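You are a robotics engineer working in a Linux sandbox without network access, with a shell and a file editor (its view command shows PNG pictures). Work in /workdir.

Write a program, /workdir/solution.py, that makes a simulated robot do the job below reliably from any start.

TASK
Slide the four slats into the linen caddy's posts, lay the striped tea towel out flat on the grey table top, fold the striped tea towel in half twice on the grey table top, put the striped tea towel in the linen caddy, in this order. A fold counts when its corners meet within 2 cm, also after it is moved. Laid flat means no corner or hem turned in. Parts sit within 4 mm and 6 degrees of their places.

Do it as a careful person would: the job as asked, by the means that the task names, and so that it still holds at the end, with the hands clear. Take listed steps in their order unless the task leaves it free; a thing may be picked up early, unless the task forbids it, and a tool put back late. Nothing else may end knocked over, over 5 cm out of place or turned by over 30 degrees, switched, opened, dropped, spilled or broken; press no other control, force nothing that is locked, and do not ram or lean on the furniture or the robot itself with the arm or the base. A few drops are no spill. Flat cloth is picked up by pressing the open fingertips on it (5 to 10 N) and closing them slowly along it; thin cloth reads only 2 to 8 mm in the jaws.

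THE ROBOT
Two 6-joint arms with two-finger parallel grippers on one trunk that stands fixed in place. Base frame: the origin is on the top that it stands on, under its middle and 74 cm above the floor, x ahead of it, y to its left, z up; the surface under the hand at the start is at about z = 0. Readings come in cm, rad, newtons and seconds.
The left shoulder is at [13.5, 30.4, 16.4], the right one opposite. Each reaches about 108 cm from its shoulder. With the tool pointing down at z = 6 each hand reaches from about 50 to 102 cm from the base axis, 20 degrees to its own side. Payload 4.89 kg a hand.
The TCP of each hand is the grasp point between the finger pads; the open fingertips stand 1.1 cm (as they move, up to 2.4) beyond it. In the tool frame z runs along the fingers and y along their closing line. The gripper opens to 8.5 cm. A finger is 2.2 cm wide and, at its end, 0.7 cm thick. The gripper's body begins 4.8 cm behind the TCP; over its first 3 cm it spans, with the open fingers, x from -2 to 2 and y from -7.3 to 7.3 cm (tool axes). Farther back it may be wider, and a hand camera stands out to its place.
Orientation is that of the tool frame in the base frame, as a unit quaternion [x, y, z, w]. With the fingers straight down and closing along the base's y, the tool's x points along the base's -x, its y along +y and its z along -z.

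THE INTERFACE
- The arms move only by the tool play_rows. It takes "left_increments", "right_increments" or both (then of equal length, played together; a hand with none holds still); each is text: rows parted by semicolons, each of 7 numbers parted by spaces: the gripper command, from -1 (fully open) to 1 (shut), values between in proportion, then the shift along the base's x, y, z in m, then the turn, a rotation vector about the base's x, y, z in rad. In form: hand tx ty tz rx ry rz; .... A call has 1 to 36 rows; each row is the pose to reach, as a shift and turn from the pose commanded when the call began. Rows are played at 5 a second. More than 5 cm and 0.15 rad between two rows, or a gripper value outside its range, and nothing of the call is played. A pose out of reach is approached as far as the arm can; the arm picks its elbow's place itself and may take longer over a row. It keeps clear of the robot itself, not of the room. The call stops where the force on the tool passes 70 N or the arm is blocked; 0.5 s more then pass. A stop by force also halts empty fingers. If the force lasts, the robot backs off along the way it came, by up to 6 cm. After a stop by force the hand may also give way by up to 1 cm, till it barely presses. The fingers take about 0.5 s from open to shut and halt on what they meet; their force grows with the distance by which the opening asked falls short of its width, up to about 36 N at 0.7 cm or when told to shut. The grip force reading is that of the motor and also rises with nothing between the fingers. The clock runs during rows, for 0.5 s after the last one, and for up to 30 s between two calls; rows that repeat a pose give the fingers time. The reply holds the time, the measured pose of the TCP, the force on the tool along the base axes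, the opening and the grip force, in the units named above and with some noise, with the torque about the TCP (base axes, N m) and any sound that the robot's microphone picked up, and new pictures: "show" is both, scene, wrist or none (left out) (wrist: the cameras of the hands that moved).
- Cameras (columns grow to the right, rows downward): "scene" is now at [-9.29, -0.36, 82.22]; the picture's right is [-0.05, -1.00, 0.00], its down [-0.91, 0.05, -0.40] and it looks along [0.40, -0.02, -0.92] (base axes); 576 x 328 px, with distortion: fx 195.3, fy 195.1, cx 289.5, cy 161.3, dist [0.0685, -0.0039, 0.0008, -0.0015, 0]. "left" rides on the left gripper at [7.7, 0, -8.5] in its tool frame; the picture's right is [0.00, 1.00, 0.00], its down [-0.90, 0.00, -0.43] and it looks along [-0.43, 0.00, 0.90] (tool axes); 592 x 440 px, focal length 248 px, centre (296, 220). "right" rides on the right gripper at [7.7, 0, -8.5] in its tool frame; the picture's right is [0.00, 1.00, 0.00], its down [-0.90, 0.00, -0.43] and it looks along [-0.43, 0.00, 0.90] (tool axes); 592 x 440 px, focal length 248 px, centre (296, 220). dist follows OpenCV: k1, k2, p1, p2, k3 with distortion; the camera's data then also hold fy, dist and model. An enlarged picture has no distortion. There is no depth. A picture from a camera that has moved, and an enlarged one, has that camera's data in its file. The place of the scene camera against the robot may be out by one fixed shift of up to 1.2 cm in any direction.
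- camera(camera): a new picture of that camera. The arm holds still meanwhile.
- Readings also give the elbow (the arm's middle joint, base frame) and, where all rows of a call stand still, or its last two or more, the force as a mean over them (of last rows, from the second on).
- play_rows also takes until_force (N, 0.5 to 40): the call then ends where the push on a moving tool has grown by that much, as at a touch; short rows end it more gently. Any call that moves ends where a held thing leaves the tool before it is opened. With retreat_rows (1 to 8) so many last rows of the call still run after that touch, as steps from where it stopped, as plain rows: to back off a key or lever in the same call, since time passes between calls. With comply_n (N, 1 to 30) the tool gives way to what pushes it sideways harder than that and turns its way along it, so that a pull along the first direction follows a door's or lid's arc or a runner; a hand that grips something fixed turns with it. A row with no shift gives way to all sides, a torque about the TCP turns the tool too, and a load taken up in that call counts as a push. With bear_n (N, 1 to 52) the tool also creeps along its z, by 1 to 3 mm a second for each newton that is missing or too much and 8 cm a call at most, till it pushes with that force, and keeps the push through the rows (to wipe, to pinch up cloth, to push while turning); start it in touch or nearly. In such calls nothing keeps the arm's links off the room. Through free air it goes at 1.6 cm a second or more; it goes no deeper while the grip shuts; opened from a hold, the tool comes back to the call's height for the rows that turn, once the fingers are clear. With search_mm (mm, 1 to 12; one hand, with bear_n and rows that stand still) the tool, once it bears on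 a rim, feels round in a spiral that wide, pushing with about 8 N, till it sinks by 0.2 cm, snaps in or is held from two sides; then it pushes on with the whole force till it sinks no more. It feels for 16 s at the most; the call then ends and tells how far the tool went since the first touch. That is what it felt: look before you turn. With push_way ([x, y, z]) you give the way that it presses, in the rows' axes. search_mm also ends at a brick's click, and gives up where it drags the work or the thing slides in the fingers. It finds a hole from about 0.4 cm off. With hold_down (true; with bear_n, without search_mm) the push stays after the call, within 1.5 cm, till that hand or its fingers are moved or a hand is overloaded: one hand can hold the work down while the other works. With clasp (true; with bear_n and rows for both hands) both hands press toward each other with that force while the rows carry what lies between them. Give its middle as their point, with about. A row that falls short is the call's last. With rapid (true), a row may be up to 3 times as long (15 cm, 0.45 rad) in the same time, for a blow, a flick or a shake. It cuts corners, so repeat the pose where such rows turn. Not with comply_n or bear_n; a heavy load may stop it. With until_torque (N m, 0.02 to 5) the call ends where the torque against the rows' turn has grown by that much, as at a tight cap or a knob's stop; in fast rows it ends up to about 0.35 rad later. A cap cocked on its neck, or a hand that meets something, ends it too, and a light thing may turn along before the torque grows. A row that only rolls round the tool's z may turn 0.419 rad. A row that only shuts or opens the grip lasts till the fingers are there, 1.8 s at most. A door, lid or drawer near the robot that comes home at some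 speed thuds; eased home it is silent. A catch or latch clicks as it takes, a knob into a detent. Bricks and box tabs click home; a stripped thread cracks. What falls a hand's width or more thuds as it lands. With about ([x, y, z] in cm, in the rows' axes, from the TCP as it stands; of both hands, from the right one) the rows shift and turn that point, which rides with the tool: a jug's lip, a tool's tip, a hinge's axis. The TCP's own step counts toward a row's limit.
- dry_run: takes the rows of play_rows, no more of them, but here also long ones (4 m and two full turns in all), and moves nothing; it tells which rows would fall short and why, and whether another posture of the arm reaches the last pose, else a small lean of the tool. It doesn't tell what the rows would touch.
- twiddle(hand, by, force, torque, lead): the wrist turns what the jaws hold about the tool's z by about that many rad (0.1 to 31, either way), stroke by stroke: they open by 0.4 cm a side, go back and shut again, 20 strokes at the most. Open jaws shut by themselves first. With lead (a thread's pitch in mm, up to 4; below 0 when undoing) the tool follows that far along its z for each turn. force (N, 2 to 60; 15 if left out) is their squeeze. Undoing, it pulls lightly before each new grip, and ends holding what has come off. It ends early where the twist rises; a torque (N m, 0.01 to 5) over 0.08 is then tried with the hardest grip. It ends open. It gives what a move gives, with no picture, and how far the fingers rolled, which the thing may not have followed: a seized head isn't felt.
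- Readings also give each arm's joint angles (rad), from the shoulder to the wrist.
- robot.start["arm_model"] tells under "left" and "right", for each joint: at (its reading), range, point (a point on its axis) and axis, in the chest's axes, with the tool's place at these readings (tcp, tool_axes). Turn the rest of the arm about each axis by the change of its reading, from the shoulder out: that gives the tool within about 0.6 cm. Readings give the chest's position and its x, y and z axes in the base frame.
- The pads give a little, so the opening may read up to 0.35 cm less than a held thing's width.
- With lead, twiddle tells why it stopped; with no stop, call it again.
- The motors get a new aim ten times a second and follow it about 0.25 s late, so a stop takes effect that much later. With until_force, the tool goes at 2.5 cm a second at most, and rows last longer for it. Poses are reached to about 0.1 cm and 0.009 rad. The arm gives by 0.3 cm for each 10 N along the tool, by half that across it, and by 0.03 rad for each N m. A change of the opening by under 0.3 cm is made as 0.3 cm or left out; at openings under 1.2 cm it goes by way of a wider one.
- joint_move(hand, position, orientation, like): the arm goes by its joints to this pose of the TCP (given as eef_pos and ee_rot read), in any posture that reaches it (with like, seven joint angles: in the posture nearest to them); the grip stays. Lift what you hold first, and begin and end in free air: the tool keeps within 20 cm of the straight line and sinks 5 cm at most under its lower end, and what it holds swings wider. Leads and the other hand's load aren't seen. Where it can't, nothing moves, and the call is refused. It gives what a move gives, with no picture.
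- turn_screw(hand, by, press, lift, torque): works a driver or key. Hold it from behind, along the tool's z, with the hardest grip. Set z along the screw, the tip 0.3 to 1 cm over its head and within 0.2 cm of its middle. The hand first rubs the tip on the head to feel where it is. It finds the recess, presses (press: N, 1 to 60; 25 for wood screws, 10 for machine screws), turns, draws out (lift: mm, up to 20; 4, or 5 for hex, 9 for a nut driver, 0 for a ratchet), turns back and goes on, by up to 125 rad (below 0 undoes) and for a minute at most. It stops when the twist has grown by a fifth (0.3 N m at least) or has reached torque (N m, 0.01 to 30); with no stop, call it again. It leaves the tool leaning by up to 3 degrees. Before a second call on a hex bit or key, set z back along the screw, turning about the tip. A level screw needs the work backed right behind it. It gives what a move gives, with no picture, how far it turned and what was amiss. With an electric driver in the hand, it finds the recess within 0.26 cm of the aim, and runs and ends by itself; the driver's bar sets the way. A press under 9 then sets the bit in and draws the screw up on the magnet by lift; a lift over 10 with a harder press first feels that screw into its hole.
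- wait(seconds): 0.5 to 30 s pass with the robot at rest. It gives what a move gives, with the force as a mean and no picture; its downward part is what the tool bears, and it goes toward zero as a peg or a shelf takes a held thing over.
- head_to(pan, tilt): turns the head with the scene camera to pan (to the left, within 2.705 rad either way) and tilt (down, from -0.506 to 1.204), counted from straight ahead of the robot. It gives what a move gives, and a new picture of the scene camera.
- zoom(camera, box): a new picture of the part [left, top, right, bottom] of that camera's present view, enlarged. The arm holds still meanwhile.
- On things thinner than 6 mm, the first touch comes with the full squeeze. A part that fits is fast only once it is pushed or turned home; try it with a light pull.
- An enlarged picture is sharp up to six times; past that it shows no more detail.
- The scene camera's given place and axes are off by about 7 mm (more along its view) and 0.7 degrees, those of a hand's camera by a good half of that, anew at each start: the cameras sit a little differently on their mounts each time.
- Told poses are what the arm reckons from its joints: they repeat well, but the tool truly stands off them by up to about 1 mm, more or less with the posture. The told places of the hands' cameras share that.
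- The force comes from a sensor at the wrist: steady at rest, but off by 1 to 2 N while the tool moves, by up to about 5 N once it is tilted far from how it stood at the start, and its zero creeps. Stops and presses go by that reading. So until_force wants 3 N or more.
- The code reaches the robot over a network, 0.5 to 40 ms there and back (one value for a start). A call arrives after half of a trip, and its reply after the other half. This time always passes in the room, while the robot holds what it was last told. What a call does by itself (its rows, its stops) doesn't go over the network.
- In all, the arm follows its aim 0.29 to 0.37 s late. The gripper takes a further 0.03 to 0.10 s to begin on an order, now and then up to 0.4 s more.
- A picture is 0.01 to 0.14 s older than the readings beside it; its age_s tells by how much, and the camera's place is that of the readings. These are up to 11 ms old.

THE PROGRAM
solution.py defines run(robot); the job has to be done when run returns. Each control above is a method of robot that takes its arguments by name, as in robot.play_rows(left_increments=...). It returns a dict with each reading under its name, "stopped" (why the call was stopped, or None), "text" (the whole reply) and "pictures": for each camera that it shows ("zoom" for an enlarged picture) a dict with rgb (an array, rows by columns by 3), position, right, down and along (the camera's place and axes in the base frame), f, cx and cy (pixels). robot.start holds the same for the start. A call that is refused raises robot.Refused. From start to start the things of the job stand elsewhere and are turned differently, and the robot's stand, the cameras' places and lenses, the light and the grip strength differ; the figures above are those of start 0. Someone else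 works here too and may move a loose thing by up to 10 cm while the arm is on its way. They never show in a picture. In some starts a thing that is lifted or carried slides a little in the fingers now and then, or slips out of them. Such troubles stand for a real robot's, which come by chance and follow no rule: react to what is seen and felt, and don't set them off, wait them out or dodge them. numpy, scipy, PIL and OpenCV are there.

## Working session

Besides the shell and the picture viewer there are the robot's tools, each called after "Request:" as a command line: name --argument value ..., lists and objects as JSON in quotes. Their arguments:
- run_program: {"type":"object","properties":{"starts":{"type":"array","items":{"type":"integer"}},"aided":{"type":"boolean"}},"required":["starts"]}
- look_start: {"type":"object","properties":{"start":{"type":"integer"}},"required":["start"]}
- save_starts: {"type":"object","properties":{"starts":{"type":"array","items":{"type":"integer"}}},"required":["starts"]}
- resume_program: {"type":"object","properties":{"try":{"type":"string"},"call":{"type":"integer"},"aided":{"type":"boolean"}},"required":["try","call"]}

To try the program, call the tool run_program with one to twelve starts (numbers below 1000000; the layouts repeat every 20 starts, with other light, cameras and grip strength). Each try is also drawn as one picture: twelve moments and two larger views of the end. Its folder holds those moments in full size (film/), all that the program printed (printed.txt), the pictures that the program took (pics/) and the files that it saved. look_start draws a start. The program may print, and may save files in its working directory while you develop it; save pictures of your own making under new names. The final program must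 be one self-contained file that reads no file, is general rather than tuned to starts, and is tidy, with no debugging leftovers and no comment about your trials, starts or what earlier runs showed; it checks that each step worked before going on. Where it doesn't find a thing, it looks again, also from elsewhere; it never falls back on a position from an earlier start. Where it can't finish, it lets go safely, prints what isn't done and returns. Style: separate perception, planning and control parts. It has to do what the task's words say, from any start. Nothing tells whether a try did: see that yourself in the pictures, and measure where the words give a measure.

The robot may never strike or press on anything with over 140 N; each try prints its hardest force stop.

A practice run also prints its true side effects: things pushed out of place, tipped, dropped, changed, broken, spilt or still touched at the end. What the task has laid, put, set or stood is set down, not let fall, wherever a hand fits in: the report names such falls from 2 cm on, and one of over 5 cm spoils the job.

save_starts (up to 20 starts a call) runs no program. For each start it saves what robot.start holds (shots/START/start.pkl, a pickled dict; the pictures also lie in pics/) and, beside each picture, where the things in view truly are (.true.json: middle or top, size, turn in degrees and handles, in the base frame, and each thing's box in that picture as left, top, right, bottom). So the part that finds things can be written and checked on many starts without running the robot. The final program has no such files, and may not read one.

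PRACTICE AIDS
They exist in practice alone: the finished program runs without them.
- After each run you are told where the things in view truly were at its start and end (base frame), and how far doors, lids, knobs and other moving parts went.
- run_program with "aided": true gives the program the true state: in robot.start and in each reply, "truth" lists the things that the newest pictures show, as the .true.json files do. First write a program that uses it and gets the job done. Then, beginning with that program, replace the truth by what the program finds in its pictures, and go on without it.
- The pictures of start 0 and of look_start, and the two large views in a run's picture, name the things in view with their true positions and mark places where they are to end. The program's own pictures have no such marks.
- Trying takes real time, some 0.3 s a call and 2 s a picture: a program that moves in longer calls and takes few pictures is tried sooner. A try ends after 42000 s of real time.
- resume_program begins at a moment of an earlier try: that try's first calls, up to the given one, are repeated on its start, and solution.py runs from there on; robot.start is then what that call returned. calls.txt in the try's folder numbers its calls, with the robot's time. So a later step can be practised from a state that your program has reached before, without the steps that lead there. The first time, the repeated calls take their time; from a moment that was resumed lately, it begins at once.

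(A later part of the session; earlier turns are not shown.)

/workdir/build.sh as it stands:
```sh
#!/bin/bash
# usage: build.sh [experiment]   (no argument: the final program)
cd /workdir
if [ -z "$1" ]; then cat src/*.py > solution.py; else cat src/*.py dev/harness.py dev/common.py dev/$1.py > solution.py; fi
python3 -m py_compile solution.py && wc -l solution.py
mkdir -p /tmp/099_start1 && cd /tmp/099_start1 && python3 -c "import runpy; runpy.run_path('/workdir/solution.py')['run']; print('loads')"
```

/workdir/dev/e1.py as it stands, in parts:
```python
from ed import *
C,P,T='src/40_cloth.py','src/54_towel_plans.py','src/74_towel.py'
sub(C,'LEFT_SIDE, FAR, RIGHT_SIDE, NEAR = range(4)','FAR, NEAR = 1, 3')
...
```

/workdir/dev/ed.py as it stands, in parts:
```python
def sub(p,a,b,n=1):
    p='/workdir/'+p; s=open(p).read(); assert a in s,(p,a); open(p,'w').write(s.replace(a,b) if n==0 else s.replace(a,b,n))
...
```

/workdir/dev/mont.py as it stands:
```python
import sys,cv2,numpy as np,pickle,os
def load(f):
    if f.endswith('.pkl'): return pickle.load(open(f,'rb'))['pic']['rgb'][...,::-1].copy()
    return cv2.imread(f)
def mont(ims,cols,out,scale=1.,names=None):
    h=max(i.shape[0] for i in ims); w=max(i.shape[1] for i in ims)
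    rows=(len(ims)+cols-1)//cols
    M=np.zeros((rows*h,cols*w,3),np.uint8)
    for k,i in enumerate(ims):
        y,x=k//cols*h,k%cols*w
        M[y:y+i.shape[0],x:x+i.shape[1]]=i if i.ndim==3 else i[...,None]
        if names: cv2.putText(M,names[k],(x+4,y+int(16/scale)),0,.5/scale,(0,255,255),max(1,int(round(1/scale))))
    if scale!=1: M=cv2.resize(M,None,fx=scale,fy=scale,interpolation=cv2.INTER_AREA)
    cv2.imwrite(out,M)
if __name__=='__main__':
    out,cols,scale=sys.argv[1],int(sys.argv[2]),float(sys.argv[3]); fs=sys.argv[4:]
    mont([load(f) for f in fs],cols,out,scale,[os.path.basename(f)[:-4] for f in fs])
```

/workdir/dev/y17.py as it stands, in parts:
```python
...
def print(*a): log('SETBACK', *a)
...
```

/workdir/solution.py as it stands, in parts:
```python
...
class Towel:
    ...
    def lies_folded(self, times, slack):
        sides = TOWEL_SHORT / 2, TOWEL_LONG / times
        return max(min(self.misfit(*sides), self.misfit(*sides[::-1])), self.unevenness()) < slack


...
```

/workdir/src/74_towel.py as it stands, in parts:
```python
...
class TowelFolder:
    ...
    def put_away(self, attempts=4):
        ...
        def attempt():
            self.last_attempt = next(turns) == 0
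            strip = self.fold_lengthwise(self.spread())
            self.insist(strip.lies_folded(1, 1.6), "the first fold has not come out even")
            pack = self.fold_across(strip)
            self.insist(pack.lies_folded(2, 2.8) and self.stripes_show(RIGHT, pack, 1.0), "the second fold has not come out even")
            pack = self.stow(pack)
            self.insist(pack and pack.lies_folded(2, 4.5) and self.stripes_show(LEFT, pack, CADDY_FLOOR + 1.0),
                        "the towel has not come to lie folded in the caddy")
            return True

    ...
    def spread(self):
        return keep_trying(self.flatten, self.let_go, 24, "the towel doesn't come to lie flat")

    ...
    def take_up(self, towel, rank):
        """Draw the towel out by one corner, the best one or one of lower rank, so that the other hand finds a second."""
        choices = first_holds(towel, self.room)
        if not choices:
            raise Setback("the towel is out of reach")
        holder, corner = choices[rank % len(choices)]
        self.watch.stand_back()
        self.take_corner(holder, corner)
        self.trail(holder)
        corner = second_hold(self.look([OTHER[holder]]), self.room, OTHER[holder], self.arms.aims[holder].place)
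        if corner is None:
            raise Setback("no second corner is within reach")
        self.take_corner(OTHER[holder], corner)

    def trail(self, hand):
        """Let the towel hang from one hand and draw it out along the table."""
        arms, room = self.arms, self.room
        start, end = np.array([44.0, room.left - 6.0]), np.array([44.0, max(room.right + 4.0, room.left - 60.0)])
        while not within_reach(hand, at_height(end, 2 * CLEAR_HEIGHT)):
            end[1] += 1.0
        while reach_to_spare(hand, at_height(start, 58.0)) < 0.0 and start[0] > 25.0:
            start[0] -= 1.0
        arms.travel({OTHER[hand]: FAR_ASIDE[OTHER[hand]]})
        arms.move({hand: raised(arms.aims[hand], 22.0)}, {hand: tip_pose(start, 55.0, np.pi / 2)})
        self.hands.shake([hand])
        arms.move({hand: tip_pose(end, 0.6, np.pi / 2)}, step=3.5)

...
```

```bash
cd /workdir; cat src/70_survey.py src/72_slats.py; cat dev/ed.py; cat dev/precheck.py | head -60
```

```text
# ======================================================================================
# The job: keeping track of the caddy
# ======================================================================================

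OUT_OF_SIGHT = {LEFT: hand_pose([58.0, 30.0, 36.0], 0.0), RIGHT: hand_pose([58.0, -12.0, 36.0], 0.0)}
OUT_OF_THE_WAY = {LEFT: hand_pose([48.0, 54.0, 30.0], 0.0), RIGHT: hand_pose([48.0, -42.0, 30.0], 0.0)}
FAR_ASIDE = OUT_OF_THE_WAY | {RIGHT: hand_pose([48.0, -66.0, 30.0], 0.0)}
WORK_AREA = block((45.0, -3.0), (30.0, 62.0), POST_TOP)


class CaddyWatch:
    """Knows where the caddy is, which of its sides are filled, and where the loose slats are."""

    def __init__(self, arms, cameras):
        self.arms, self.cameras = arms, cameras
        self.caddy = None
        self.filled = set()
        self.loose = []

    def get_bearings(self):
        """Find the caddy and calibrate both hand cameras on it."""
        self.arms.grip(HANDS, SLAT_OPENING)
        self.search()
        for hand in HANDS:
            self.calibrate(hand)
        return self.caddy

    def stand_back(self):
        self.arms.travel(OUT_OF_THE_WAY)

    def seated(self, caddy=None):
        return [slots(caddy or self.caddy)[side] for side in sorted(self.filled)]

    def overview(self):
        self.arms.travel(OUT_OF_SIGHT)
        return self.cameras.look("scene", WORK_AREA)

    def view_from(self, hand, pose, points):
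        self.arms.travel(OUT_OF_THE_WAY | {hand: pose})
        self.arms.rest()
        return self.cameras.look(hand, points)

    def search(self):
        """Find the caddy roughly: from the head, or failing that from a hand."""
        caddy = spot_caddy(self.overview())
        for y in (10.0, 35.0, -15.0):
            caddy = caddy or spot_caddy(self.view_from(LEFT, viewpoint([45.0, y, 0.0], 0.0, 0.1, 46.0), WORK_AREA))
        if caddy is None:
            raise Setback("the caddy is not to be seen")
        self.caddy = self.turned_like_before(caddy)

    def turned_like_before(self, caddy):
        before = self.caddy.pose.yaw if self.caddy else 0.0
        return caddy.at(Pose(caddy.pose.place, spin(before + wrap(caddy.pose.yaw - before, np.pi))))

    def surroundings(self):
        return self.caddy.pose.outward(block((0.0, 0.0), CADDY_HALF + 2.5, POST_TOP))

    def sighting(self, view, freedom, least=0.75):
        """The caddy fitted to a picture, from where it was or else from where it is spotted."""
        for spot in (lambda _: self.caddy, spot_caddy):
            guess = spot(view)
            if guess is not None:
                guess = self.turned_like_before(guess)
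                fit = fit_body([view], guess, freedom, [*self.seated(guess), *self.loose])
                if fit.agreement > least:
                    self.caddy = guess
                    return fit
        return None

    def viewpoints(self, hand):
        """Poses round the caddy from which this hand sees it; those farther aside come first."""
        for aside, yaw, side in itertools.product((15.0, 6.0), (0.0, -np.pi / 2, -np.pi / 4), (1, -1)):
            yaw *= SIDE[hand]
            pose = viewpoint(self.caddy.pose.place + at_height(side * aside * left_of(direction(yaw)), 3.0), yaw, 0.1, 36.0)
            if within_reach(hand, pose.place) and distance(pose.place, OUT_OF_THE_WAY[OTHER[hand]].place) > 20.0:
                yield pose

    def calibrate(self, hand):
        """Look at the caddy from several sides to learn how this hand's camera is mounted."""
        correction = self.cameras.corrections[hand] = np.zeros(6)
        views = [self.view_from(hand, pose, self.surroundings()) for pose in itertools.islice(self.viewpoints(hand), 4)]
        for least in (0.5, 0.75):
            fits = [self.sighting(view.remounted(correction), NEARLY_ON_TABLE, least) for view in views]
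            sightings = [replace(fit.matches[0], view=view) for view, fit in zip(views, fits) if fit]
            correction, caddy, error = calibrate(sightings, self.caddy)
        if len(sightings) < 3 or error > 0.6:
            raise Setback(f"the {hand} camera's views of the caddy don't agree")
        self.cameras.corrections[hand], self.caddy = correction, caddy

    def measure(self, hand=LEFT, aside=0.0):
        """Look at the caddy from above and take its place from that."""
        for _ in range(2):
            pose = viewpoint(self.caddy.pose.place + [0.0, aside, 3.0], 0.0, 0.1, 38.0)
            view = self.view_from(hand, pose, self.surroundings())
            fit = self.sighting(view, ON_TABLE)
            if fit:
                self.caddy = fit.body
                return view
            self.search()
        raise Setback("the caddy can't be made out clearly")

    def check_slats(self):
        """Measure the caddy and forget every slat that isn't where it should be."""
        view = self.measure(aside=5.0)
        for side in sorted(self.filled):
            slot = slots(self.caddy)[side]
            others = [self.caddy, *self.loose, *(slots(self.caddy)[other] for other in self.filled - {side})]
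            fit = fit_body([view], slot, ON_TABLE / 20, others, 5)
            if fit.agreement < 0.5 or not fit.body.pose.near(slot.pose, SLAT_THICKNESS + 0.2, 0.1):
                self.filled.remove(side)
        if self.loose:
            view = self.cameras.look(LEFT, np.concatenate([slat.corners() for slat in self.loose]))
            fits = [fit_body([view], slat, ON_TABLE / 10, self.beside(slat), 5) for slat in self.loose]
            self.loose = [slat for slat, fit in zip(self.loose, fits) if fit.agreement > 0.5]

    def beside(self, slat):
        return [self.caddy, *self.seated(), *(other for other in self.loose if other is not slat)]

    def missing(self):
        """The lengths of the slats that aren't accounted for."""
        return set(Counter(map(slat_length, slots(self.caddy))) - Counter(map(slat_length, self.seated() + self.loose)))

    def inspect(self, place, yaw):
        """Look for slats round a place, from above it and from both sides of this direction."""
        middle, yaw = at_height(place, 2.0), easier_yaw(LEFT, place, yaw)
        poses = [viewpoint(middle + at_height(aside * left_of(direction(yaw))), yaw, 0.1, 40.0)
                 for aside in np.linspace(-18.0, 18.0, 13)]
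        poses = [pose for pose in poses if within_reach(LEFT, pose.place)]
        if len(poses) < 5:
            return
        above = min(poses[2:-2], key=lambda pose: distance(pose.place, middle))
        views = [self.view_from(LEFT, pose, block(place, (18.0, 18.0), POST_TOP))
                 for pose in (poses[0], above, poses[-1])]
        while self.missing():
            found = find_slats(views, middle, self.caddy, self.seated() + self.loose, self.missing())
            known = len(self.filled) + len(self.loose)
            for slat in found:
                sides = {side for side, slot in enumerate(slots(self.caddy)) if sits_in(slat, slot)}
                self.filled |= sides
                self.loose += [] if sides or slat_length(slat) not in self.missing() else [slat]
            if len(self.filled) + len(self.loose) == known:
                break

    def take_stock(self, last_seen=None):
        """Account for all four slats, looking first where one was last seen and then everywhere."""
        self.check_slats()
        if self.missing() and last_seen is not None:
            self.inspect(last_seen.place, last_seen.yaw)
        if self.missing():
            known = [*self.seated(), *self.loose]
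            patches = spot_green(self.overview())
            patches.sort(key=lambda patch: any(slat.gap([at_height(patch[0], 3.0)]) < 3.0 for slat in known))
            for place, yaw in patches:
                if self.missing():
                    self.inspect(place, yaw)


# ======================================================================================
# The job: the slats
# ======================================================================================

class SlatFitter:
    """Slides the slats into the posts with the left hand."""

    def __init__(self, arms, cameras, watch):
        self.arms, self.cameras, self.watch = arms, cameras, watch
        self.last_seen = None

    def fit_all(self):
        keep_trying(self.fit_next, self.let_go, 24, "a slat won't go into its posts")

    def fit_next(self):
        """Work on one slat, unless all four are seen to be in place; tells whether they are."""
        self.watch.take_stock(self.last_seen)
        if len(self.watch.filled) == 4:
            return True
        self.advance(*self.next_slat())
        return False

    def next_slat(self):
        """The loose slat that is nearest to the caddy, the way to take it and the side for it."""
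        watch = self.watch
        choices = [(slat, side) for slat in watch.loose for side, slot in enumerate(slots(watch.caddy))
                   if side not in watch.filled and slat_length(slot) == slat_length(slat)]
        if not choices:
            raise Setback("a slat is not to be found")
        slat, side = min(choices, key=lambda choice: distance(choice[0].pose.place, watch.caddy.pose.place))
        return slat, slat_grasp(slat, watch.beside(slat)), side

    def advance(self, slat, grasp, side):
        """Bring a slat one step nearer: free it, lay it flat, stand it up or slide it in."""
        grasp = self.approach(slat, grasp)
        held, unladen = grasp.pose.inward(self.last_seen.place), self.arms.force(LEFT)[2]
        if not ((grasp.by_faces or grasp.room >= 0.0) and self.get_round(grasp) and self.close_on(grasp)):
            self.draw_clear(slat, grasp)
            return
        self.lift(slat, unladen)
        if grasp.by_faces:
            self.slide_in(slat, held, side)
        elif grasp.lies_flat and self.arms.opening(LEFT) > SLAT_HEIGHT - 0.4:
            self.stand_up(held)
        else:
            self.set_on_floor(LEFT, held)

    def approach(self, slat, grasp):
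        """Stop over the slat and make sure that it is still there."""
        others = self.watch.beside(slat)
        self.watch.loose = [other for other in self.watch.loose if other is not slat]
        self.last_seen = slat.pose
        self.arms.travel({LEFT: grasp.pose.shifted(12.0 * UP)}, width=grasp.width)
        fit = fit_body([self.cameras.look(LEFT, slat.corners())], slat, ON_TABLE / 10, others, 6)
        if fit.agreement < 0.35:
            raise Setback("the slat has been moved")
        if grasp.lean > 0.1:
            return grasp
        self.last_seen = fit.body.pose
        return slat_grasp(fit.body, others)

    def get_round(self, grasp):
        """Lower the fingers round a slat, round a fallen one as far as they go; tells whether that is far enough."""
        arms = self.arms
        deeper, leeway = (0.0, 1.5) if grasp.by_faces else (0.7, 0.1)
        arms.move({LEFT: grasp.pose.nudged([0.0, 0.0, -4.5, 0.0, 0.0, 0.0])})
        if not arms.push(LEFT, grasp.pose.outward(deeper * UP) - arms.aims[LEFT].place, 5.0, step=0.5):
            return True
        short = -grasp.pose.inward(arms.pose(LEFT).place)[2]
        arms.shift([LEFT], 0.3 * UP)
        if grasp.by_faces and short > leeway:
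            raise Setback("the fingers don't get round the slat")
        return short <= leeway

    def close_on(self, grasp):
        """Shut the fingers; they open again unless they have got one slat, by its faces or by its edges."""
        arms = self.arms
        if grasp.lies_flat:
            arms.grip([LEFT], SLAT_HEIGHT - 0.8)
        if not grasp.lies_flat or arms.opening(LEFT) > SLAT_HEIGHT - 0.65:
            arms.grip([LEFT], 0.0)
            self.check_hold(LEFT)
            if arms.opening(LEFT) < 1.5 * SLAT_THICKNESS or abs(arms.opening(LEFT) - SLAT_HEIGHT) < 0.45:
                return True
        self.release(LEFT)
        return False

    def lift(self, slat, unladen):
        arms, start = self.arms, self.arms.aims[LEFT]
        self.carry(LEFT, start.shifted(1.5 * UP))
        if arms.force(LEFT)[2] < unladen - 4.0:
            arms.move({LEFT: start}, step=0.5)
            self.release(LEFT)
            raise Setback("the slat doesn't come up alone")
        self.carry(LEFT, start.shifted((CARRY_HEIGHT - slat.corners()[:, 2].min()) * UP))

    def holds(self, hand):
        return self.arms.widths[hand] == 0.0 and self.arms.opening(hand) > SLAT_THICKNESS / 2

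    def check_hold(self, hand):
        if not self.holds(hand):
            raise Setback("the slat is not in the fingers")

    def carry(self, hand, *poses):
        try:
            self.arms.move(*({hand: pose} for pose in poses), step=3.0)
        finally:
            self.last_seen = self.arms.pose(hand)
        self.check_hold(hand)

    def slide_in(self, slat, held, side):
        arms, watch = self.arms, self.watch
        home = holding_pose(LEFT, held, slots(watch.caddy)[side].pose, arms.aims[LEFT].yaw + np.pi)
        inward = unit(at_height(watch.caddy.pose.place - slots(watch.caddy)[side].pose.place))
        self.carry(LEFT, home.shifted(3.0 * inward + (CARRY_HEIGHT - CADDY_FLOOR) * UP))
        in_hand = slat.at(arms.pose(LEFT) * Pose(held, FINGERS_DOWN))
        view = self.cameras.look(LEFT, watch.surroundings())
        fit = fit_body([view], watch.caddy, ON_TABLE / 10, [in_hand, *watch.seated()], 5)
        if fit.agreement < 0.3 or distance(fit.body.pose.place, watch.caddy.pose.place) > 0.25:
            watch.measure()
            home = holding_pose(LEFT, held, slots(watch.caddy)[side].pose, home.yaw + np.pi)
        self.carry(LEFT, home.shifted((CARRY_HEIGHT - CADDY_FLOOR) * UP))
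        self.find_grooves(home)
        arms.push(LEFT, (home.place[2] - 0.6 - arms.aims[LEFT].place[2]) * UP, 10.0, step=0.4)
        arrived = self.holds(LEFT) and abs(arms.pose(LEFT).place[2] - home.place[2]) < 0.3
        self.release(LEFT)
        if arrived or self.press_home(slots(watch.caddy)[side]):
            watch.filled.add(side)

    def press_home(self, slot):
        """Press on a slat with the closed fingertips; tells whether its top is then at the right height."""
        arms = self.arms
        top = Pose(at_height(slot.pose.place, SLAT_TOP + FINGERTIP), arms.aims[LEFT].turn)
        arms.move({LEFT: top.shifted(6.0 * UP)}, width=0.0)
        arms.push(LEFT, -6.8 * UP, 8.0)
        miss = arms.pose(LEFT).place[2] - top.place[2]
        arms.move({LEFT: raised(top, CLEAR_HEIGHT)})
        return abs(miss) < 0.3

    def find_grooves(self, home):
        """Lower the slat gently, a little to one side or the other until it enters both posts."""
        arms = self.arms
        rim = home.shifted((POST_TOP - CADDY_FLOOR) * UP)
        arms.push(LEFT, (rim.place[2] + 0.35 - arms.aims[LEFT].place[2]) * UP, 4.0)
        for along, across, turn in GROOVE_SEARCH:
            self.check_hold(LEFT)
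            height = max(arms.aims[LEFT].place[2] + 0.15, rim.place[2] + 0.4)
            goal = raised(rim.nudged([along, across, 0.0, 0.0, 0.0, turn]), height)
            arms.move({LEFT: goal})
            arms.trim(LEFT, goal)
            if not arms.push(LEFT, (rim.place[2] - 1.2 - height) * UP, 3.5, step=0.2):
                return
            arms.shift([LEFT], 0.2 * UP)
        raise Setback("the slat doesn't enter the grooves")

    def release(self, hand):
        self.arms.grip([hand], min(self.arms.opening(hand) + SLAT_OPENING - SLAT_THICKNESS, FULL_OPENING))
        self.arms.move({hand: raised(self.arms.aims[hand], CLEAR_HEIGHT)}, step=3.0)

    def set_on_floor(self, hand, held):
        """Set a slat down slantwise in the middle of the caddy, where there is room all round it."""
        spot = self.watch.caddy.pose * Pose((CARRY_HEIGHT + SLAT_HEIGHT / 2) * UP, spin(0.55))
        self.carry(hand, holding_pose(hand, held, spot, self.arms.aims[hand].yaw + np.pi))
        self.arms.push(hand, -(CARRY_HEIGHT + SLAT_HEIGHT / 2) * UP, 4.0, step=0.4)
        self.release(hand)

    def stand_up(self, held):
        """Pass a slat that is held flat to the right hand, which stands it on its edge."""
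        arms = self.arms
        place = at_height(self.watch.caddy.pose.place, CARRY_HEIGHT + SLAT_HEIGHT / 2)
        giver, taker = handover_poses(place, held)
        self.carry(LEFT, giver)
        taken, taker = taker.inward(place), arms.pose(LEFT) * giver.inverse() * taker
        arms.move({RIGHT: taker.nudged([0.0, 0.0, -7.0, 0.0, 0.0, 0.0])}, width=SLAT_OPENING + 1.0)
        arms.push(RIGHT, taker.place - arms.aims[RIGHT].place, 5.0, step=0.5)
        arms.grip([RIGHT], 0.0)
        self.check_hold(RIGHT)
        arms.grip([LEFT], SLAT_HEIGHT + 1.5)
        arms.move({LEFT: arms.aims[LEFT].nudged([0.0, 0.0, -8.0, 0.0, 0.0, 0.0])}, {LEFT: OUT_OF_THE_WAY[LEFT]})
        self.set_on_floor(RIGHT, taken)

    def draw_clear(self, slat, grasp):
        """Slide a slat away from its neighbours with the fingertips."""
        arms = self.arms
        over = Pose(slat.pose.place + (FINGERTIP + 3.0) * UP, grasp.pose.turn)
        arms.travel({LEFT: over})
        arms.grip([LEFT], 0.5)
        arms.push(LEFT, -4.0 * UP, 4.0)
        arms.drag({LEFT: over.shifted(clearing_shift(slat, self.watch.caddy, self.watch.beside(slat)))}, 1.0)
        self.release(LEFT)

    def let_go(self):
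        """After a setback: empty hands draw back, and a slat that is still held is set down."""
        arms = self.arms
        holder = next((hand for hand in HANDS if self.holds(hand)), None)
        for hand in set(HANDS) - {holder}:
            if arms.aims[hand].place[2] < 2 * CLEAR_HEIGHT:
                arms.grip([hand], max(arms.widths[hand], SLAT_OPENING))
                arms.move({hand: arms.aims[hand].nudged([0.0, 0.0, -8.0, 0.0, 0.0, 0.0])})
            if holder:
                arms.travel({hand: OUT_OF_THE_WAY[hand]})
        if holder:
            try:
                self.set_on_floor(holder, np.array([0.0, 0.0, SLAT_HEIGHT / 2 - SLAT_BITE]))
            except Setback:
                self.release(holder)
def sub(p,a,b,n=1):
    p='/workdir/'+p; s=open(p).read(); assert a in s,(p,a); open(p,'w').write(s.replace(a,b) if n==0 else s.replace(a,b,n))
def between(p,a,b,new):
    p='/workdir/'+p; s=open(p).read(); i=s.index(a); j=s.index(b,i) if b else len(s); open(p,'w').write(s[:i]+new+s[j:])
def append(p,t): open('/workdir/'+p,'a').write(t)
"""runs solution.py on a fake robot that replays pictures of an earlier run, to catch harness errors"""
import sys, os, runpy, pickle, traceback, re
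sys.path.insert(0,'/workdir/dev')
from smoke import Fake, rec, np
run=sys.argv[1] if len(sys.argv)>1 else '073_start187'
P=[int(l.split()[0][1:]) for l in open(f'/workdir/runs/{run}/log.txt') if ' PIC ' in l]
class F(Fake):
    k=0
    def zoom(s,camera,box):
        s.k+=1
        if s.k>12: raise SystemExit('ok so far')
        r=rec(run,P[s.k-1]); return dict(pictures={'zoom':r['pic']},truth=r['truth'],text='')
os.makedirs('/tmp/099_start1',exist_ok=True); os.chdir('/tmp/099_start1')
rb=F(); rb.r['clock']=0.
runpy.run_path('/workdir/solution.py')['run'](rb)
```

```bash
cd /workdir; python3 - <<'E'
import sys; sys.path.insert(0,'dev')
from ed import *
f='src/74_towel.py'
sub(f,"        self.trail(holder)\n        corner = second_hold","        self.trail(holder, 44.0 if rank % 2 else 60.0)\n        corner = second_hold")
sub(f,'''    def trail(self, hand):
        """Let the towel hang from one hand and draw it out along the table."""''','''    def trail(self, hand, length=60.0):
        """Let the towel hang from one hand and draw it out along the table, at most so far from the caddy."""''')
sub(f,"room.left - 60.0)","room.left - length)")
sub(f,"self.let_go, 24, \"the towel doesn't come to lie flat\"","self.let_go, 14, \"the towel doesn't come to lie flat\"")
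sub(f,"pack.lies_folded(2, 2.8)","pack.lies_folded(2, 2.2)")
sub(f,"pack.lies_folded(2, 4.5)","pack.lies_folded(2, 3.2)")
E
./build.sh; python3 dev/precheck.py 2>&1 | tail -3; python3 -m pyflakes solution.py 2>&1 | head; ls runs | tail -30; cp solution.py old/final_v2.py; cp -r src old/src_v16
```

```text
2111 solution.py
loads
ok so far
python3.13: No module named pyflakes
109_start217
110_start217
111_start217
112_start237
112_start238
112_start239
112_start240
112_start241
112_start242
112_start243
112_start244
112_start245
112_start246
112_start247
112_start248
113_start217
114_start249
114_start250
114_start251
114_start252
114_start253
114_start254
114_start255
114_start256
114_start257
114_start258
114_start259
114_start260
115_start256
116_start256
```

Request:
run_program --starts '[312,313,314,315,316,317,318,319,320,321,322,323]'

```text
start 312: the program ran to its end; ended at 571 s after 286 calls; force stops 0; side effects: none; picture: runs/117_start312/film.png
truly, at the start (base frame, cm): linen caddy middle [50.5, 7.5, 3.2], turned 90.0 degrees; long green slat middle [52.8, 23.3, 3.3], turned 177.0 degrees; short green slat middle [52.9, 26.7, 3.3], turned 177.0 degrees; short green slat middle [53.1, 30.1, 3.3], turned 177.0 degrees; long green slat middle [53.3, 33.5, 3.3], turned 177.0 degrees; striped tea towel middle [49.3, -27.4, 2.1], its own corners [[37.4, -29.8, 0.1], [40.9, -20.3, 0.1], [46.0, -20.1, 0.1], [58.1, -34.0, 0.1]], 21% lying open; grey table top top [32.0, -11.0, 0.0], turned 90.0 degrees; linen caddy top [50.5, 7.5, 0.8], turned 90.0 degrees; slat rack middle [53.0, 28.4, 1.1], turned 87.0 degrees
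truly, at the end (base frame, cm): linen caddy middle [50.5, 7.5, 3.2], turned 90.0 degrees; long green slat middle [50.6, -3.5, 3.3], turned -180.0 degrees; short green slat middle [64.4, 7.4, 3.3], turned 90.0 degrees; short green slat middle [36.5, 7.3, 3.3], turned 90.0 degrees; long green slat middle [50.6, 18.5, 3.3], turned -180.0 degrees; striped tea towel middle [50.5, 7.5, 1.3], its own corners [[38.8, 11.0, 1.2], [39.1, 13.9, 2.3], [38.3, 12.2, 0.9], [38.6, 12.5, 1.0]], 27% lying open; grey table top top [32.0, -11.0, 0.0], turned 90.0 degrees; linen caddy top [50.5, 7.5, 0.8], turned 90.0 degrees; slat rack middle [53.0, 28.4, 1.1], turned 87.0 degrees
Done: the folded towel lies in the finished caddy.

start 313: the program ran to its end; ended at 956 s after 552 calls; force stops 0; side effects: none; picture: runs/117_start313/film.png
truly, at the start (base frame, cm): linen caddy middle [49.4, 6.6, 3.2], turned 89.0 degrees; long green slat middle [48.6, 23.6, 3.3], turned 171.0 degrees; short green slat middle [49.1, 27.0, 3.3], turned 171.0 degrees; short green slat middle [49.6, 30.4, 3.3], turned 171.0 degrees; long green slat middle [50.1, 33.7, 3.3], turned 171.0 degrees; striped tea towel middle [44.3, -27.4, 2.1], its own corners [[32.4, -29.8, 0.1], [35.9, -20.3, 0.1], [41.0, -20.1, 0.1], [53.1, -34.0, 0.1]], 21% lying open; grey table top top [27.0, -11.0, 0.0], turned 90.0 degrees; linen caddy top [49.4, 6.6, 0.8], turned 89.0 degrees; slat rack middle [49.4, 28.7, 1.1], turned 81.0 degrees
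truly, at the end (base frame, cm): linen caddy middle [49.4, 6.5, 3.2], turned 89.0 degrees; long green slat middle [49.3, -4.4, 3.3], turned 179.0 degrees; short green slat middle [63.3, 6.4, 3.3], turned 89.0 degrees; short green slat middle [35.4, 6.7, 3.3], turned 89.0 degrees; long green slat middle [49.7, 17.5, 3.3], turned 179.0 degrees; striped tea towel middle [49.1, 7.1, 1.4], its own corners [[37.3, 12.6, 1.4], [37.8, 13.0, 2.3], [37.5, 14.0, 1.4], [37.8, 13.9, 1.5]], 27% lying open; grey table top top [27.0, -11.0, 0.0], turned 90.0 degrees; linen caddy top [49.4, 6.5, 0.8], turned 89.0 degrees; slat rack middle [49.6, 30.9, 1.1], turned 81.0 degrees
Setback: stopped in row 3 (left hand): the held thing left the tool; the commanded pose is now the measured one
Setback: stopped in row 9 (left hand): the held thing left the tool; the commanded pose is now the measured one
Done: the folded towel lies in the finished caddy.

start 314: the program ran to its end; ended at 575 s after 291 calls; force stops 0; side effects: none; picture: runs/117_start314/film.png
truly, at the start (base frame, cm): linen caddy middle [50.5, 7.5, 3.2], turned 90.0 degrees; long green slat middle [52.5, 23.0, 3.3], turned 176.0 degrees; short green slat middle [52.8, 26.4, 3.3], turned 176.0 degrees; short green slat middle [53.0, 29.8, 3.3], turned 176.0 degrees; long green slat middle [53.3, 33.2, 3.3], turned 176.0 degrees; striped tea towel middle [49.3, -27.4, 2.1], its own corners [[37.4, -29.8, 0.1], [40.9, -20.3, 0.1], [46.0, -20.1, 0.1], [58.1, -34.0, 0.1]], 21% lying open; grey table top top [32.0, -11.0, 0.0], turned 90.0 degrees; linen caddy top [50.5, 7.5, 0.8], turned 90.0 degrees; slat rack middle [52.9, 28.1, 1.1], turned 86.0 degrees
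truly, at the end (base frame, cm): linen caddy middle [50.5, 7.5, 3.2], turned 90.0 degrees; long green slat middle [50.5, -3.5, 3.3], turned -180.0 degrees; short green slat middle [64.5, 7.4, 3.3], turned 90.0 degrees; short green slat middle [36.6, 7.5, 3.3], turned 90.0 degrees; long green slat middle [50.5, 18.4, 3.3], turned 180.0 degrees; striped tea towel middle [50.5, 7.9, 1.3], its own corners [[38.5, 14.2, 1.3], [39.3, 14.3, 1.5], [39.3, 14.7, 1.0], [39.6, 15.0, 1.1]], 27% lying open; grey table top top [32.0, -11.0, 0.0], turned 90.0 degrees; linen caddy top [50.5, 7.5, 0.8], turned 90.0 degrees; slat rack middle [52.9, 28.1, 1.1], turned 86.0 degrees
Done: the folded towel lies in the finished caddy.

start 315: the program ran to its end; ended at 553 s after 289 calls; force stops 0; side effects: none; picture: runs/117_start315/film.png
truly, at the start (base frame, cm): linen caddy middle [45.5, 7.5, 3.2], turned 90.0 degrees; long green slat middle [43.8, 22.6, 3.3], turned -179.0 degrees; short green slat middle [43.7, 26.0, 3.3], turned -179.0 degrees; short green slat middle [43.6, 29.4, 3.3], turned -179.0 degrees; long green slat middle [43.6, 32.8, 3.3], turned -179.0 degrees; striped tea towel middle [44.3, -27.4, 2.1], its own corners [[32.4, -29.8, 0.1], [35.9, -20.3, 0.1], [41.0, -20.1, 0.1], [53.1, -34.0, 0.1]], 21% lying open; grey table top top [27.0, -11.0, 0.0], turned 90.0 degrees; linen caddy top [45.5, 7.5, 0.8], turned 90.0 degrees; slat rack middle [43.7, 27.7, 1.1], turned 91.0 degrees
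truly, at the end (base frame, cm): linen caddy middle [45.5, 7.5, 3.2], turned 90.0 degrees; long green slat middle [45.5, -3.5, 3.3], turned 180.0 degrees; short green slat middle [59.4, 7.4, 3.3], turned -90.0 degrees; short green slat middle [31.4, 7.5, 3.3], turned -90.0 degrees; long green slat middle [45.5, 18.4, 3.3], turned 180.0 degrees; striped tea towel middle [44.9, 7.9, 1.4], its own corners [[32.7, 13.1, 1.3], [33.4, 13.5, 1.4], [32.8, 12.9, 0.9], [32.8, 13.0, 1.1]], 25% lying open; grey table top top [27.0, -11.0, 0.0], turned 90.0 degrees; linen caddy top [45.5, 7.5, 0.8], turned 90.0 degrees; slat rack middle [43.7, 27.7, 1.1], turned 91.0 degrees
Done: the folded towel lies in the finished caddy.

start 316: the program ran to its end; ended at 1915 s after 861 calls; force stops 0; side effects: none; picture: runs/117_start316/film.png
truly, at the start (base frame, cm): linen caddy middle [45.5, 7.5, 3.2], turned 90.0 degrees; long green slat middle [46.4, 24.2, 3.3], turned 180.0 degrees; short green slat middle [46.4, 27.6, 3.3], turned 180.0 degrees; short green slat middle [46.4, 31.0, 3.3], turned 180.0 degrees; long green slat middle [46.5, 34.4, 3.3], turned 180.0 degrees; striped tea towel middle [44.3, -27.4, 2.1], its own corners [[32.4, -29.8, 0.1], [35.9, -20.3, 0.1], [41.0, -20.1, 0.1], [53.1, -34.0, 0.1]], 21% lying open; grey table top top [27.0, -11.0, 0.0], turned 90.0 degrees; linen caddy top [45.5, 7.5, 0.8], turned 90.0 degrees; slat rack middle [46.4, 29.3, 1.1], turned 90.0 degrees
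truly, at the end (base frame, cm): linen caddy middle [45.5, 7.5, 3.2], turned 90.0 degrees; long green slat middle [45.5, -3.5, 3.3], turned 180.0 degrees; short green slat middle [59.5, 7.5, 3.3], turned 90.0 degrees; short green slat middle [31.6, 7.6, 3.3], turned 90.0 degrees; long green slat middle [45.4, 18.4, 3.3], turned -180.0 degrees; striped tea towel middle [45.4, 7.9, 1.3], its own corners [[32.8, 14.3, 0.9], [33.3, 14.3, 1.1], [33.5, 11.2, 1.3], [33.6, 12.3, 2.3]], 28% lying open; grey table top top [27.0, -11.0, 0.0], turned 90.0 degrees; linen caddy top [45.5, 7.5, 0.8], turned 90.0 degrees; slat rack middle [46.4, 29.3, 1.1], turned 90.0 degrees
Setback: stopped in row 20 (left hand): the held thing left the tool; the commanded pose is now the measured one
Setback: the second fold has not come out even
Setback: stopped in row 3 (right hand): the held thing left the tool; the commanded pose is now the measured one
Done: the folded towel lies in the finished caddy.

start 317: the program ran to its end; ended at 786 s after 374 calls; force stops 0; side effects: none; picture: runs/117_start317/film.png
truly, at the start (base frame, cm): linen caddy middle [45.5, 7.5, 3.2], turned 90.0 degrees; long green slat middle [43.5, 23.1, 3.3], turned 179.0 degrees; short green slat middle [43.6, 26.5, 3.3], turned 179.0 degrees; short green slat middle [43.6, 29.9, 3.3], turned 179.0 degrees; long green slat middle [43.6, 33.3, 3.3], turned 179.0 degrees; striped tea towel middle [44.3, -27.4, 2.1], its own corners [[32.4, -29.8, 0.1], [35.9, -20.3, 0.1], [41.0, -20.1, 0.1], [53.1, -34.0, 0.1]], 21% lying open; grey table top top [27.0, -11.0, 0.0], turned 90.0 degrees; linen caddy top [45.5, 7.5, 0.8], turned 90.0 degrees; slat rack middle [43.6, 28.2, 1.1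], turned 89.0 degrees
truly, at the end (base frame, cm): linen caddy middle [45.5, 7.4, 3.2], turned 90.0 degrees; long green slat middle [45.5, -3.6, 3.3], turned 180.0 degrees; short green slat middle [59.4, 7.2, 3.3], turned 90.0 degrees; short green slat middle [31.5, 7.2, 3.3], turned 90.0 degrees; long green slat middle [45.5, 18.3, 3.3], turned -180.0 degrees; striped tea towel middle [45.0, 7.6, 1.3], its own corners [[33.6, 13.8, 1.8], [33.7, 13.8, 1.5], [33.4, 14.1, 1.1], [33.4, 14.2, 0.9]], 26% lying open; grey table top top [27.0, -11.0, 0.0], turned 90.0 degrees; linen caddy top [45.5, 7.4, 0.8], turned 90.0 degrees; slat rack middle [43.6, 27.9, 1.1], turned 89.0 degrees
Done: the folded towel lies in the finished caddy.

start 318: the program ran to its end; ended at 779 s after 379 calls; force stops 0; side effects: none; picture: runs/117_start318/film.png
truly, at the start (base frame, cm): linen caddy middle [45.5, 7.5, 3.2], turned 90.0 degrees; long green slat middle [45.8, 23.0, 3.3], turned -177.0 degrees; short green slat middle [45.6, 26.4, 3.3], turned -177.0 degrees; short green slat middle [45.5, 29.8, 3.3], turned -177.0 degrees; long green slat middle [45.3, 33.2, 3.3], turned -177.0 degrees; striped tea towel middle [44.3, -27.4, 2.1], its own corners [[32.4, -29.8, 0.1], [35.9, -20.3, 0.1], [41.0, -20.1, 0.1], [53.1, -34.0, 0.1]], 21% lying open; grey table top top [27.0, -11.0, 0.0], turned 90.0 degrees; linen caddy top [45.5, 7.5, 0.8], turned 90.0 degrees; slat rack middle [45.6, 28.1, 1.1], turned 93.0 degrees
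truly, at the end (base frame, cm): linen caddy middle [45.5, 7.4, 3.2], turned 90.0 degrees; long green slat middle [45.5, -3.6, 3.3], turned 180.0 degrees; short green slat middle [59.5, 7.3, 3.3], turned -90.0 degrees; short green slat middle [31.6, 7.4, 3.3], turned -90.0 degrees; long green slat middle [45.6, 18.4, 3.3], turned 180.0 degrees; striped tea towel middle [45.8, 7.1, 1.2], its own corners [[34.2, 13.8, 1.8], [34.3, 13.6, 1.2], [34.3, 13.7, 1.1], [34.3, 13.8, 0.9]], 27% lying open; grey table top top [27.0, -11.0, 0.0], turned 90.0 degrees; linen caddy top [45.5, 7.4, 0.8], turned 90.0 degrees; slat rack middle [45.6, 28.0, 1.1], turned 93.0 degrees
Done: the folded towel lies in the finished caddy.

start 319: the program ran to its end; ended at 680 s after 379 calls; force stops 0; side effects: none; picture: runs/117_start319/film.png
truly, at the start (base frame, cm): linen caddy middle [49.2, 6.7, 3.2], turned 93.0 degrees; long green slat middle [49.6, 23.0, 3.3], turned 179.0 degrees; short green slat middle [49.6, 26.4, 3.3], turned 179.0 degrees; short green slat middle [49.6, 29.8, 3.3], turned 179.0 degrees; long green slat middle [49.7, 33.2, 3.3], turned 179.0 degrees; striped tea towel middle [44.3, -27.4, 2.1], its own corners [[32.4, -29.8, 0.1], [35.9, -20.3, 0.1], [41.0, -20.1, 0.1], [53.1, -34.0, 0.1]], 21% lying open; grey table top top [27.0, -11.0, 0.0], turned 90.0 degrees; linen caddy top [49.2, 6.7, 0.8], turned 93.0 degrees; slat rack middle [49.6, 28.1, 1.1], turned 89.0 degrees
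truly, at the end (base frame, cm): linen caddy middle [49.3, 6.7, 3.2], turned 93.0 degrees; long green slat middle [50.0, -4.3, 3.3], turned -177.0 degrees; short green slat middle [63.2, 7.6, 3.3], turned 93.0 degrees; short green slat middle [35.4, 6.0, 3.3], turned 93.0 degrees; long green slat middle [48.8, 17.6, 3.3], turned -177.0 degrees; striped tea towel middle [48.9, 6.9, 1.3], its own corners [[36.4, 11.4, 1.2], [37.0, 12.2, 1.5], [36.6, 12.1, 1.0], [36.9, 12.2, 1.2]], 26% lying open; grey table top top [27.0, -11.0, 0.0], turned 90.0 degrees; linen caddy top [49.3, 6.7, 0.8], turned 93.0 degrees; slat rack middle [49.6, 28.1, 1.1], turned 89.0 degrees
Setback: the slat doesn't enter the grooves
Done: the folded towel lies in the finished caddy.

start 320: the program ran to its end; ended at 1113 s after 529 calls; force stops 0; side effects: none; picture: runs/117_start320/film.png
truly, at the start (base frame, cm): linen caddy middle [49.2, 16.6, 3.2], turned 97.0 degrees; long green slat middle [45.5, 32.9, 3.3], turned 180.0 degrees; short green slat middle [45.5, 36.3, 3.3], turned 180.0 degrees; short green slat middle [45.5, 39.7, 3.3], turned 180.0 degrees; long green slat middle [45.5, 43.1, 3.3], turned 180.0 degrees; striped tea towel middle [44.3, -17.4, 2.1], its own corners [[32.4, -19.8, 0.1], [35.9, -10.3, 0.1], [41.0, -10.1, 0.1], [53.1, -24.0, 0.1]], 21% lying open; grey table top top [27.0, -1.0, 0.0], turned 90.0 degrees; linen caddy top [49.2, 16.6, 0.8], turned 97.0 degrees; slat rack middle [45.5, 38.0, 1.1], turned 90.0 degrees
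truly, at the end (base frame, cm): linen caddy middle [49.2, 16.6, 3.2], turned 97.0 degrees; long green slat middle [50.7, 5.8, 3.3], turned -173.0 degrees; short green slat middle [63.0, 18.2, 3.3], turned 97.0 degrees; short green slat middle [35.3, 14.9, 3.3], turned 97.0 degrees; long green slat middle [48.1, 27.5, 3.3], turned -173.0 degrees; striped tea towel middle [49.4, 17.0, 1.3], its own corners [[36.8, 20.6, 1.2], [36.8, 21.3, 1.5], [37.1, 21.7, 0.9], [37.3, 21.6, 1.1]], 26% lying open; grey table top top [27.0, -1.0, 0.0], turned 90.0 degrees; linen caddy top [49.2, 16.6, 0.8], turned 97.0 degrees; slat rack middle [45.5, 37.7, 1.1], turned 90.0 degrees
Setback: the second fold has not come out even
Done: the folded towel lies in the finished caddy.

start 321: the program ran to its end; ended at 580 s after 289 calls; force stops 0; side effects: none; picture: runs/117_start321/film.png
truly, at the start (base frame, cm): linen caddy middle [46.4, 8.1, 3.2], turned 91.0 degrees; long green slat middle [46.7, 23.8, 3.3], turned -177.0 degrees; short green slat middle [46.6, 27.2, 3.3], turned -177.0 degrees; short green slat middle [46.4, 30.5, 3.3], turned -177.0 degrees; long green slat middle [46.2, 33.9, 3.3], turned -177.0 degrees; striped tea towel middle [44.3, -27.4, 2.1], its own corners [[32.4, -29.8, 0.1], [35.9, -20.3, 0.1], [41.0, -20.1, 0.1], [53.1, -34.0, 0.1]], 21% lying open; grey table top top [27.0, -11.0, 0.0], turned 90.0 degrees; linen caddy top [46.4, 8.1, 0.8], turned 91.0 degrees; slat rack middle [46.5, 28.9, 1.1], turned 93.0 degrees
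truly, at the end (base frame, cm): linen caddy middle [46.4, 8.2, 3.2], turned 91.0 degrees; long green slat middle [46.5, -2.7, 3.3], turned -179.0 degrees; short green slat middle [60.3, 8.5, 3.3], turned -89.0 degrees; short green slat middle [32.4, 8.0, 3.3], turned -89.0 degrees; long green slat middle [46.1, 19.2, 3.3], turned -179.0 degrees; striped tea towel middle [45.8, 8.4, 1.3], its own corners [[33.8, 14.0, 1.2], [34.4, 14.6, 1.5], [34.0, 14.8, 1.0], [34.2, 14.6, 1.1]], 26% lying open; grey table top top [27.0, -11.0, 0.0], turned 90.0 degrees; linen caddy top [46.4, 8.2, 0.8], turned 91.0 degrees; slat rack middle [46.5, 29.1, 1.1], turned 93.0 degrees
Done: the folded towel lies in the finished caddy.

start 322: the program ran to its end; ended at 569 s after 288 calls; force stops 0; side effects: none; picture: runs/117_start322/film.png
truly, at the start (base frame, cm): linen caddy middle [46.8, 7.6, 3.2], turned 90.0 degrees; long green slat middle [46.1, 24.2, 3.3], turned 174.0 degrees; short green slat middle [46.5, 27.6, 3.3], turned 174.0 degrees; short green slat middle [46.9, 30.9, 3.3], turned 174.0 degrees; long green slat middle [47.2, 34.3, 3.3], turned 174.0 degrees; striped tea towel middle [44.3, -27.4, 2.1], its own corners [[32.4, -29.8, 0.1], [35.9, -20.3, 0.1], [41.0, -20.1, 0.1], [53.1, -34.0, 0.1]], 21% lying open; grey table top top [27.0, -11.0, 0.0], turned 90.0 degrees; linen caddy top [46.8, 7.6, 0.8], turned 90.0 degrees; slat rack middle [46.7, 29.3, 1.1], turned 84.0 degrees
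truly, at the end (base frame, cm): linen caddy middle [46.8, 7.6, 3.2], turned 90.0 degrees; long green slat middle [46.9, -3.4, 3.3], turned -180.0 degrees; short green slat middle [60.7, 7.7, 3.3], turned 90.0 degrees; short green slat middle [32.8, 7.3, 3.3], turned 90.0 degrees; long green slat middle [46.7, 18.5, 3.3], turned -180.0 degrees; striped tea towel middle [46.4, 7.9, 1.3], its own corners [[34.5, 13.8, 1.3], [35.4, 14.3, 1.6], [34.6, 14.5, 1.0], [34.9, 14.3, 1.2]], 26% lying open; grey table top top [27.0, -11.0, 0.0], turned 90.0 degrees; linen caddy top [46.8, 7.6, 0.8], turned 90.0 degrees; slat rack middle [46.7, 29.2, 1.1], turned 84.0 degrees
Done: the folded towel lies in the finished caddy.

start 323: the program ran to its end; ended at 561 s after 287 calls; force stops 0; side effects: none; picture: runs/117_start323/film.png
truly, at the start (base frame, cm): linen caddy middle [46.7, 8.1, 3.2], turned 89.0 degrees; long green slat middle [48.4, 23.8, 3.3], turned -178.0 degrees; short green slat middle [48.3, 27.2, 3.3], turned -178.0 degrees; short green slat middle [48.2, 30.6, 3.3], turned -178.0 degrees; long green slat middle [48.1, 34.0, 3.3], turned -178.0 degrees; striped tea towel middle [44.3, -27.4, 2.1], its own corners [[32.4, -29.8, 0.1], [35.9, -20.3, 0.1], [41.0, -20.1, 0.1], [53.1, -34.0, 0.1]], 21% lying open; grey table top top [27.0, -11.0, 0.0], turned 90.0 degrees; linen caddy top [46.7, 8.1, 0.8], turned 89.0 degrees; slat rack middle [48.2, 28.9, 1.1], turned 92.0 degrees
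truly, at the end (base frame, cm): linen caddy middle [46.8, 8.1, 3.2], turned 89.0 degrees; long green slat middle [46.6, -2.8, 3.3], turned 179.0 degrees; short green slat middle [60.8, 7.8, 3.3], turned -91.0 degrees; short green slat middle [32.8, 8.2, 3.3], turned -91.0 degrees; long green slat middle [46.9, 19.0, 3.3], turned 179.0 degrees; striped tea towel middle [46.8, 8.2, 1.3], its own corners [[35.0, 14.0, 1.2], [35.0, 14.6, 1.4], [35.4, 13.9, 0.9], [35.2, 14.2, 1.1]], 26% lying open; grey table top top [27.0, -11.0, 0.0], turned 90.0 degrees; linen caddy top [46.8, 8.1, 0.8], turned 89.0 degrees; slat rack middle [48.2, 28.9, 1.1], turned 92.0 degrees
Done: the folded towel lies in the finished caddy.
```

```bash
cd /workdir; cat > /tmp/c117.py <<'E'
import numpy as np, itertools
D={312:[[38.8, 11.0, 1.2], [39.1, 13.9, 2.3], [38.3, 12.2, 0.9], [38.6, 12.5, 1.0]],
313:[[37.3, 12.6, 1.4], [37.8, 13.0, 2.3], [37.5, 14.0, 1.4], [37.8, 13.9, 1.5]],
314:[[38.5, 14.2, 1.3], [39.3, 14.3, 1.5], [39.3, 14.7, 1.0], [39.6, 15.0, 1.1]],
315:[[32.7, 13.1, 1.3], [33.4, 13.5, 1.4], [32.8, 12.9, 0.9], [32.8, 13.0, 1.1]],
316:[[32.8, 14.3, 0.9], [33.3, 14.3, 1.1], [33.5, 11.2, 1.3], [33.6, 12.3, 2.3]],
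317:[[33.6, 13.8, 1.8], [33.7, 13.8, 1.5], [33.4, 14.1, 1.1], [33.4, 14.2, 0.9]],
318:[[34.2, 13.8, 1.8], [34.3, 13.6, 1.2], [34.3, 13.7, 1.1], [34.3, 13.8, 0.9]],
319:[[36.4, 11.4, 1.2], [37.0, 12.2, 1.5], [36.6, 12.1, 1.0], [36.9, 12.2, 1.2]],
320:[[36.8, 20.6, 1.2], [36.8, 21.3, 1.5], [37.1, 21.7, 0.9], [37.3, 21.6, 1.1]],
321:[[33.8, 14.0, 1.2], [34.4, 14.6, 1.5], [34.0, 14.8, 1.0], [34.2, 14.6, 1.1]],
322:[[34.5, 13.8, 1.3], [35.4, 14.3, 1.6], [34.6, 14.5, 1.0], [34.9, 14.3, 1.2]],
323:[[35.0, 14.0, 1.2], [35.0, 14.6, 1.4], [35.4, 13.9, 0.9], [35.2, 14.2, 1.1]]}
for k,c in D.items():
    c=np.array(c); print(k, {f'{a}{b}':round(float(np.linalg.norm(c[a]-c[b])),1) for a,b in itertools.combinations(range(4),2)})
E
python3 /tmp/c117.py; cat /tmp/m.py; cat dev/top.py; ls runs/117_start312 runs/117_start312/pics | head -30
```

```text
312 {'01': 3.1, '02': 1.3, '03': 1.5, '12': 2.3, '13': 2.0, '23': 0.4}
313 {'01': 1.1, '02': 1.4, '03': 1.4, '12': 1.4, '13': 1.2, '23': 0.3}
314 {'01': 0.8, '02': 1.0, '03': 1.4, '12': 0.6, '13': 0.9, '23': 0.4}
315 {'01': 0.8, '02': 0.5, '03': 0.2, '12': 1.0, '13': 0.8, '23': 0.2}
316 {'01': 0.5, '02': 3.2, '03': 2.6, '12': 3.1, '13': 2.4, '23': 1.5}
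317 {'01': 0.3, '02': 0.8, '03': 1.0, '12': 0.6, '13': 0.8, '23': 0.2}
318 {'01': 0.6, '02': 0.7, '03': 0.9, '12': 0.1, '13': 0.4, '23': 0.2}
319 {'01': 1.0, '02': 0.8, '03': 0.9, '12': 0.6, '13': 0.3, '23': 0.4}
320 {'01': 0.8, '02': 1.2, '03': 1.1, '12': 0.8, '13': 0.7, '23': 0.3}
321 {'01': 0.9, '02': 0.8, '03': 0.7, '12': 0.7, '13': 0.4, '23': 0.3}
322 {'01': 1.1, '02': 0.8, '03': 0.6, '12': 1.0, '13': 0.6, '23': 0.4}
323 {'01': 0.6, '02': 0.5, '03': 0.3, '12': 0.9, '13': 0.5, '23': 0.4}
import sys,glob,cv2
sys.path.insert(0,'dev')
from mont import mont
run=sys.argv[1]
ds=sorted(glob.glob(f'runs/{run}_*'))
for part,name in ((ds[:6],'a'),(ds[6:],'b')):
    ims=[];names=[]
    for d in part:
        z=sorted(glob.glob(d+'/pics/*zoom.png'))
        for k in (-14,-9,-5,-2):
            im=cv2.imread(z[k]); im=cv2.resize(im,(480,int(480*im.shape[0]/im.shape[1])))
            ims.append(im[:330]); names.append(d[-3:]+' '+z[k].split('/')[-1][:3])
    mont(ims,4,f'v/{name}.png',1.,names)
import sys,glob,cv2,json,pickle,numpy as np,runpy
sys.path.insert(0,'/workdir/dev')
from mont import mont
S=runpy.run_path('/workdir/old/final_v1.py')
View=S['View']
def view_of(f):
    if f.endswith('.pkl'): return View.of(pickle.load(open(f,'rb'))['pic'])
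    j=json.load(open(f[:-4]+'.json')); j['rgb']=cv2.imread(f)[...,::-1].copy(); return View.of(j)
def top(v,z,half=(11,15),px=16,c=None,grid=True):
    if c is None:
        d=v.camera.turn.apply(np.r_[(v.size/2-v.centre)/v.focal,1]); c=v.camera.place+d*(z-v.camera.place[2])/d[2]
    xs=c[0]+half[0]-np.arange(2*half[0]*px)/px; ys=c[1]+half[1]-np.arange(2*half[1]*px)/px
    P=np.stack(np.broadcast_arrays(xs[:,None],ys[None],z),-1)
    im=v.colours(v.pixels(P)).clip(0,255).astype(np.uint8)[...,::-1].copy()
    if grid: im[::2*px,::2*px]=im[1::2*px,::2*px]=im[::2*px,1::2*px]=im[1::2*px,1::2*px]=(255,0,0)
    return im
if __name__=='__main__':
    ims=[];names=[];k=int(sys.argv[2])
    for d in sorted(glob.glob(f'runs/{sys.argv[1]}_*')):
        z=sorted(glob.glob(d+'/pics/*zoom.png'))
        ims.append(top(view_of(z[k]),1.0 if k==-4 else 1.8,(10,14) if k==-4 else (15,12),17)); names.append(d[-3:])
    mont(ims,4,sys.argv[3],1.,names)
runs/117_start312:
calls.txt
film
film.png
pics
printed.txt
solution.py

runs/117_start312/pics:
000_left.json
000_left.png
000_right.json
000_right.png
000_scene.json
000_scene.png
003_zoom.json
003_zoom.png
007_zoom.json
007_zoom.png
010_zoom.json
010_zoom.png
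014_zoom.json
014_zoom.png
017_zoom.json
017_zoom.png
021_zoom.json
021_zoom.png
025_zoom.json
025_zoom.png
028_zoom.json
```

```bash
cd /workdir; python3 dev/top.py 117 -4 v/a.png; python3 dev/top.py 117 -2 v/b.png; ls -la --time-style=full-iso runs/117_start3*/film.png | awk '{print $7,$9}'; ls runs/117_start312/pics | grep png | tail -22
```

```text
00:00:00.000000000 runs/117_start312/film.png
00:00:00.000000000 runs/117_start313/film.png
00:00:00.000000000 runs/117_start314/film.png
00:00:00.000000000 runs/117_start315/film.png
00:00:00.000000000 runs/117_start316/film.png
00:00:00.000000000 runs/117_start317/film.png
00:00:00.000000000 runs/117_start318/film.png
00:00:00.000000000 runs/117_start319/film.png
00:00:00.000000000 runs/117_start320/film.png
00:00:00.000000000 runs/117_start321/film.png
00:00:00.000000000 runs/117_start322/film.png
00:00:00.000000000 runs/117_start323/film.png
129_zoom.png
130_zoom.png
132_zoom.png
140_zoom.png
155_zoom.png
158_zoom.png
174_zoom.png
204_zoom.png
229_zoom.png
232_zoom.png
233_zoom.png
237_zoom.png
238_zoom.png
251_zoom.png
259_zoom.png
262_zoom.png
277_zoom.png
296_zoom.png
297_zoom.png
305_zoom.png
329_zoom.png
330_zoom.png
```

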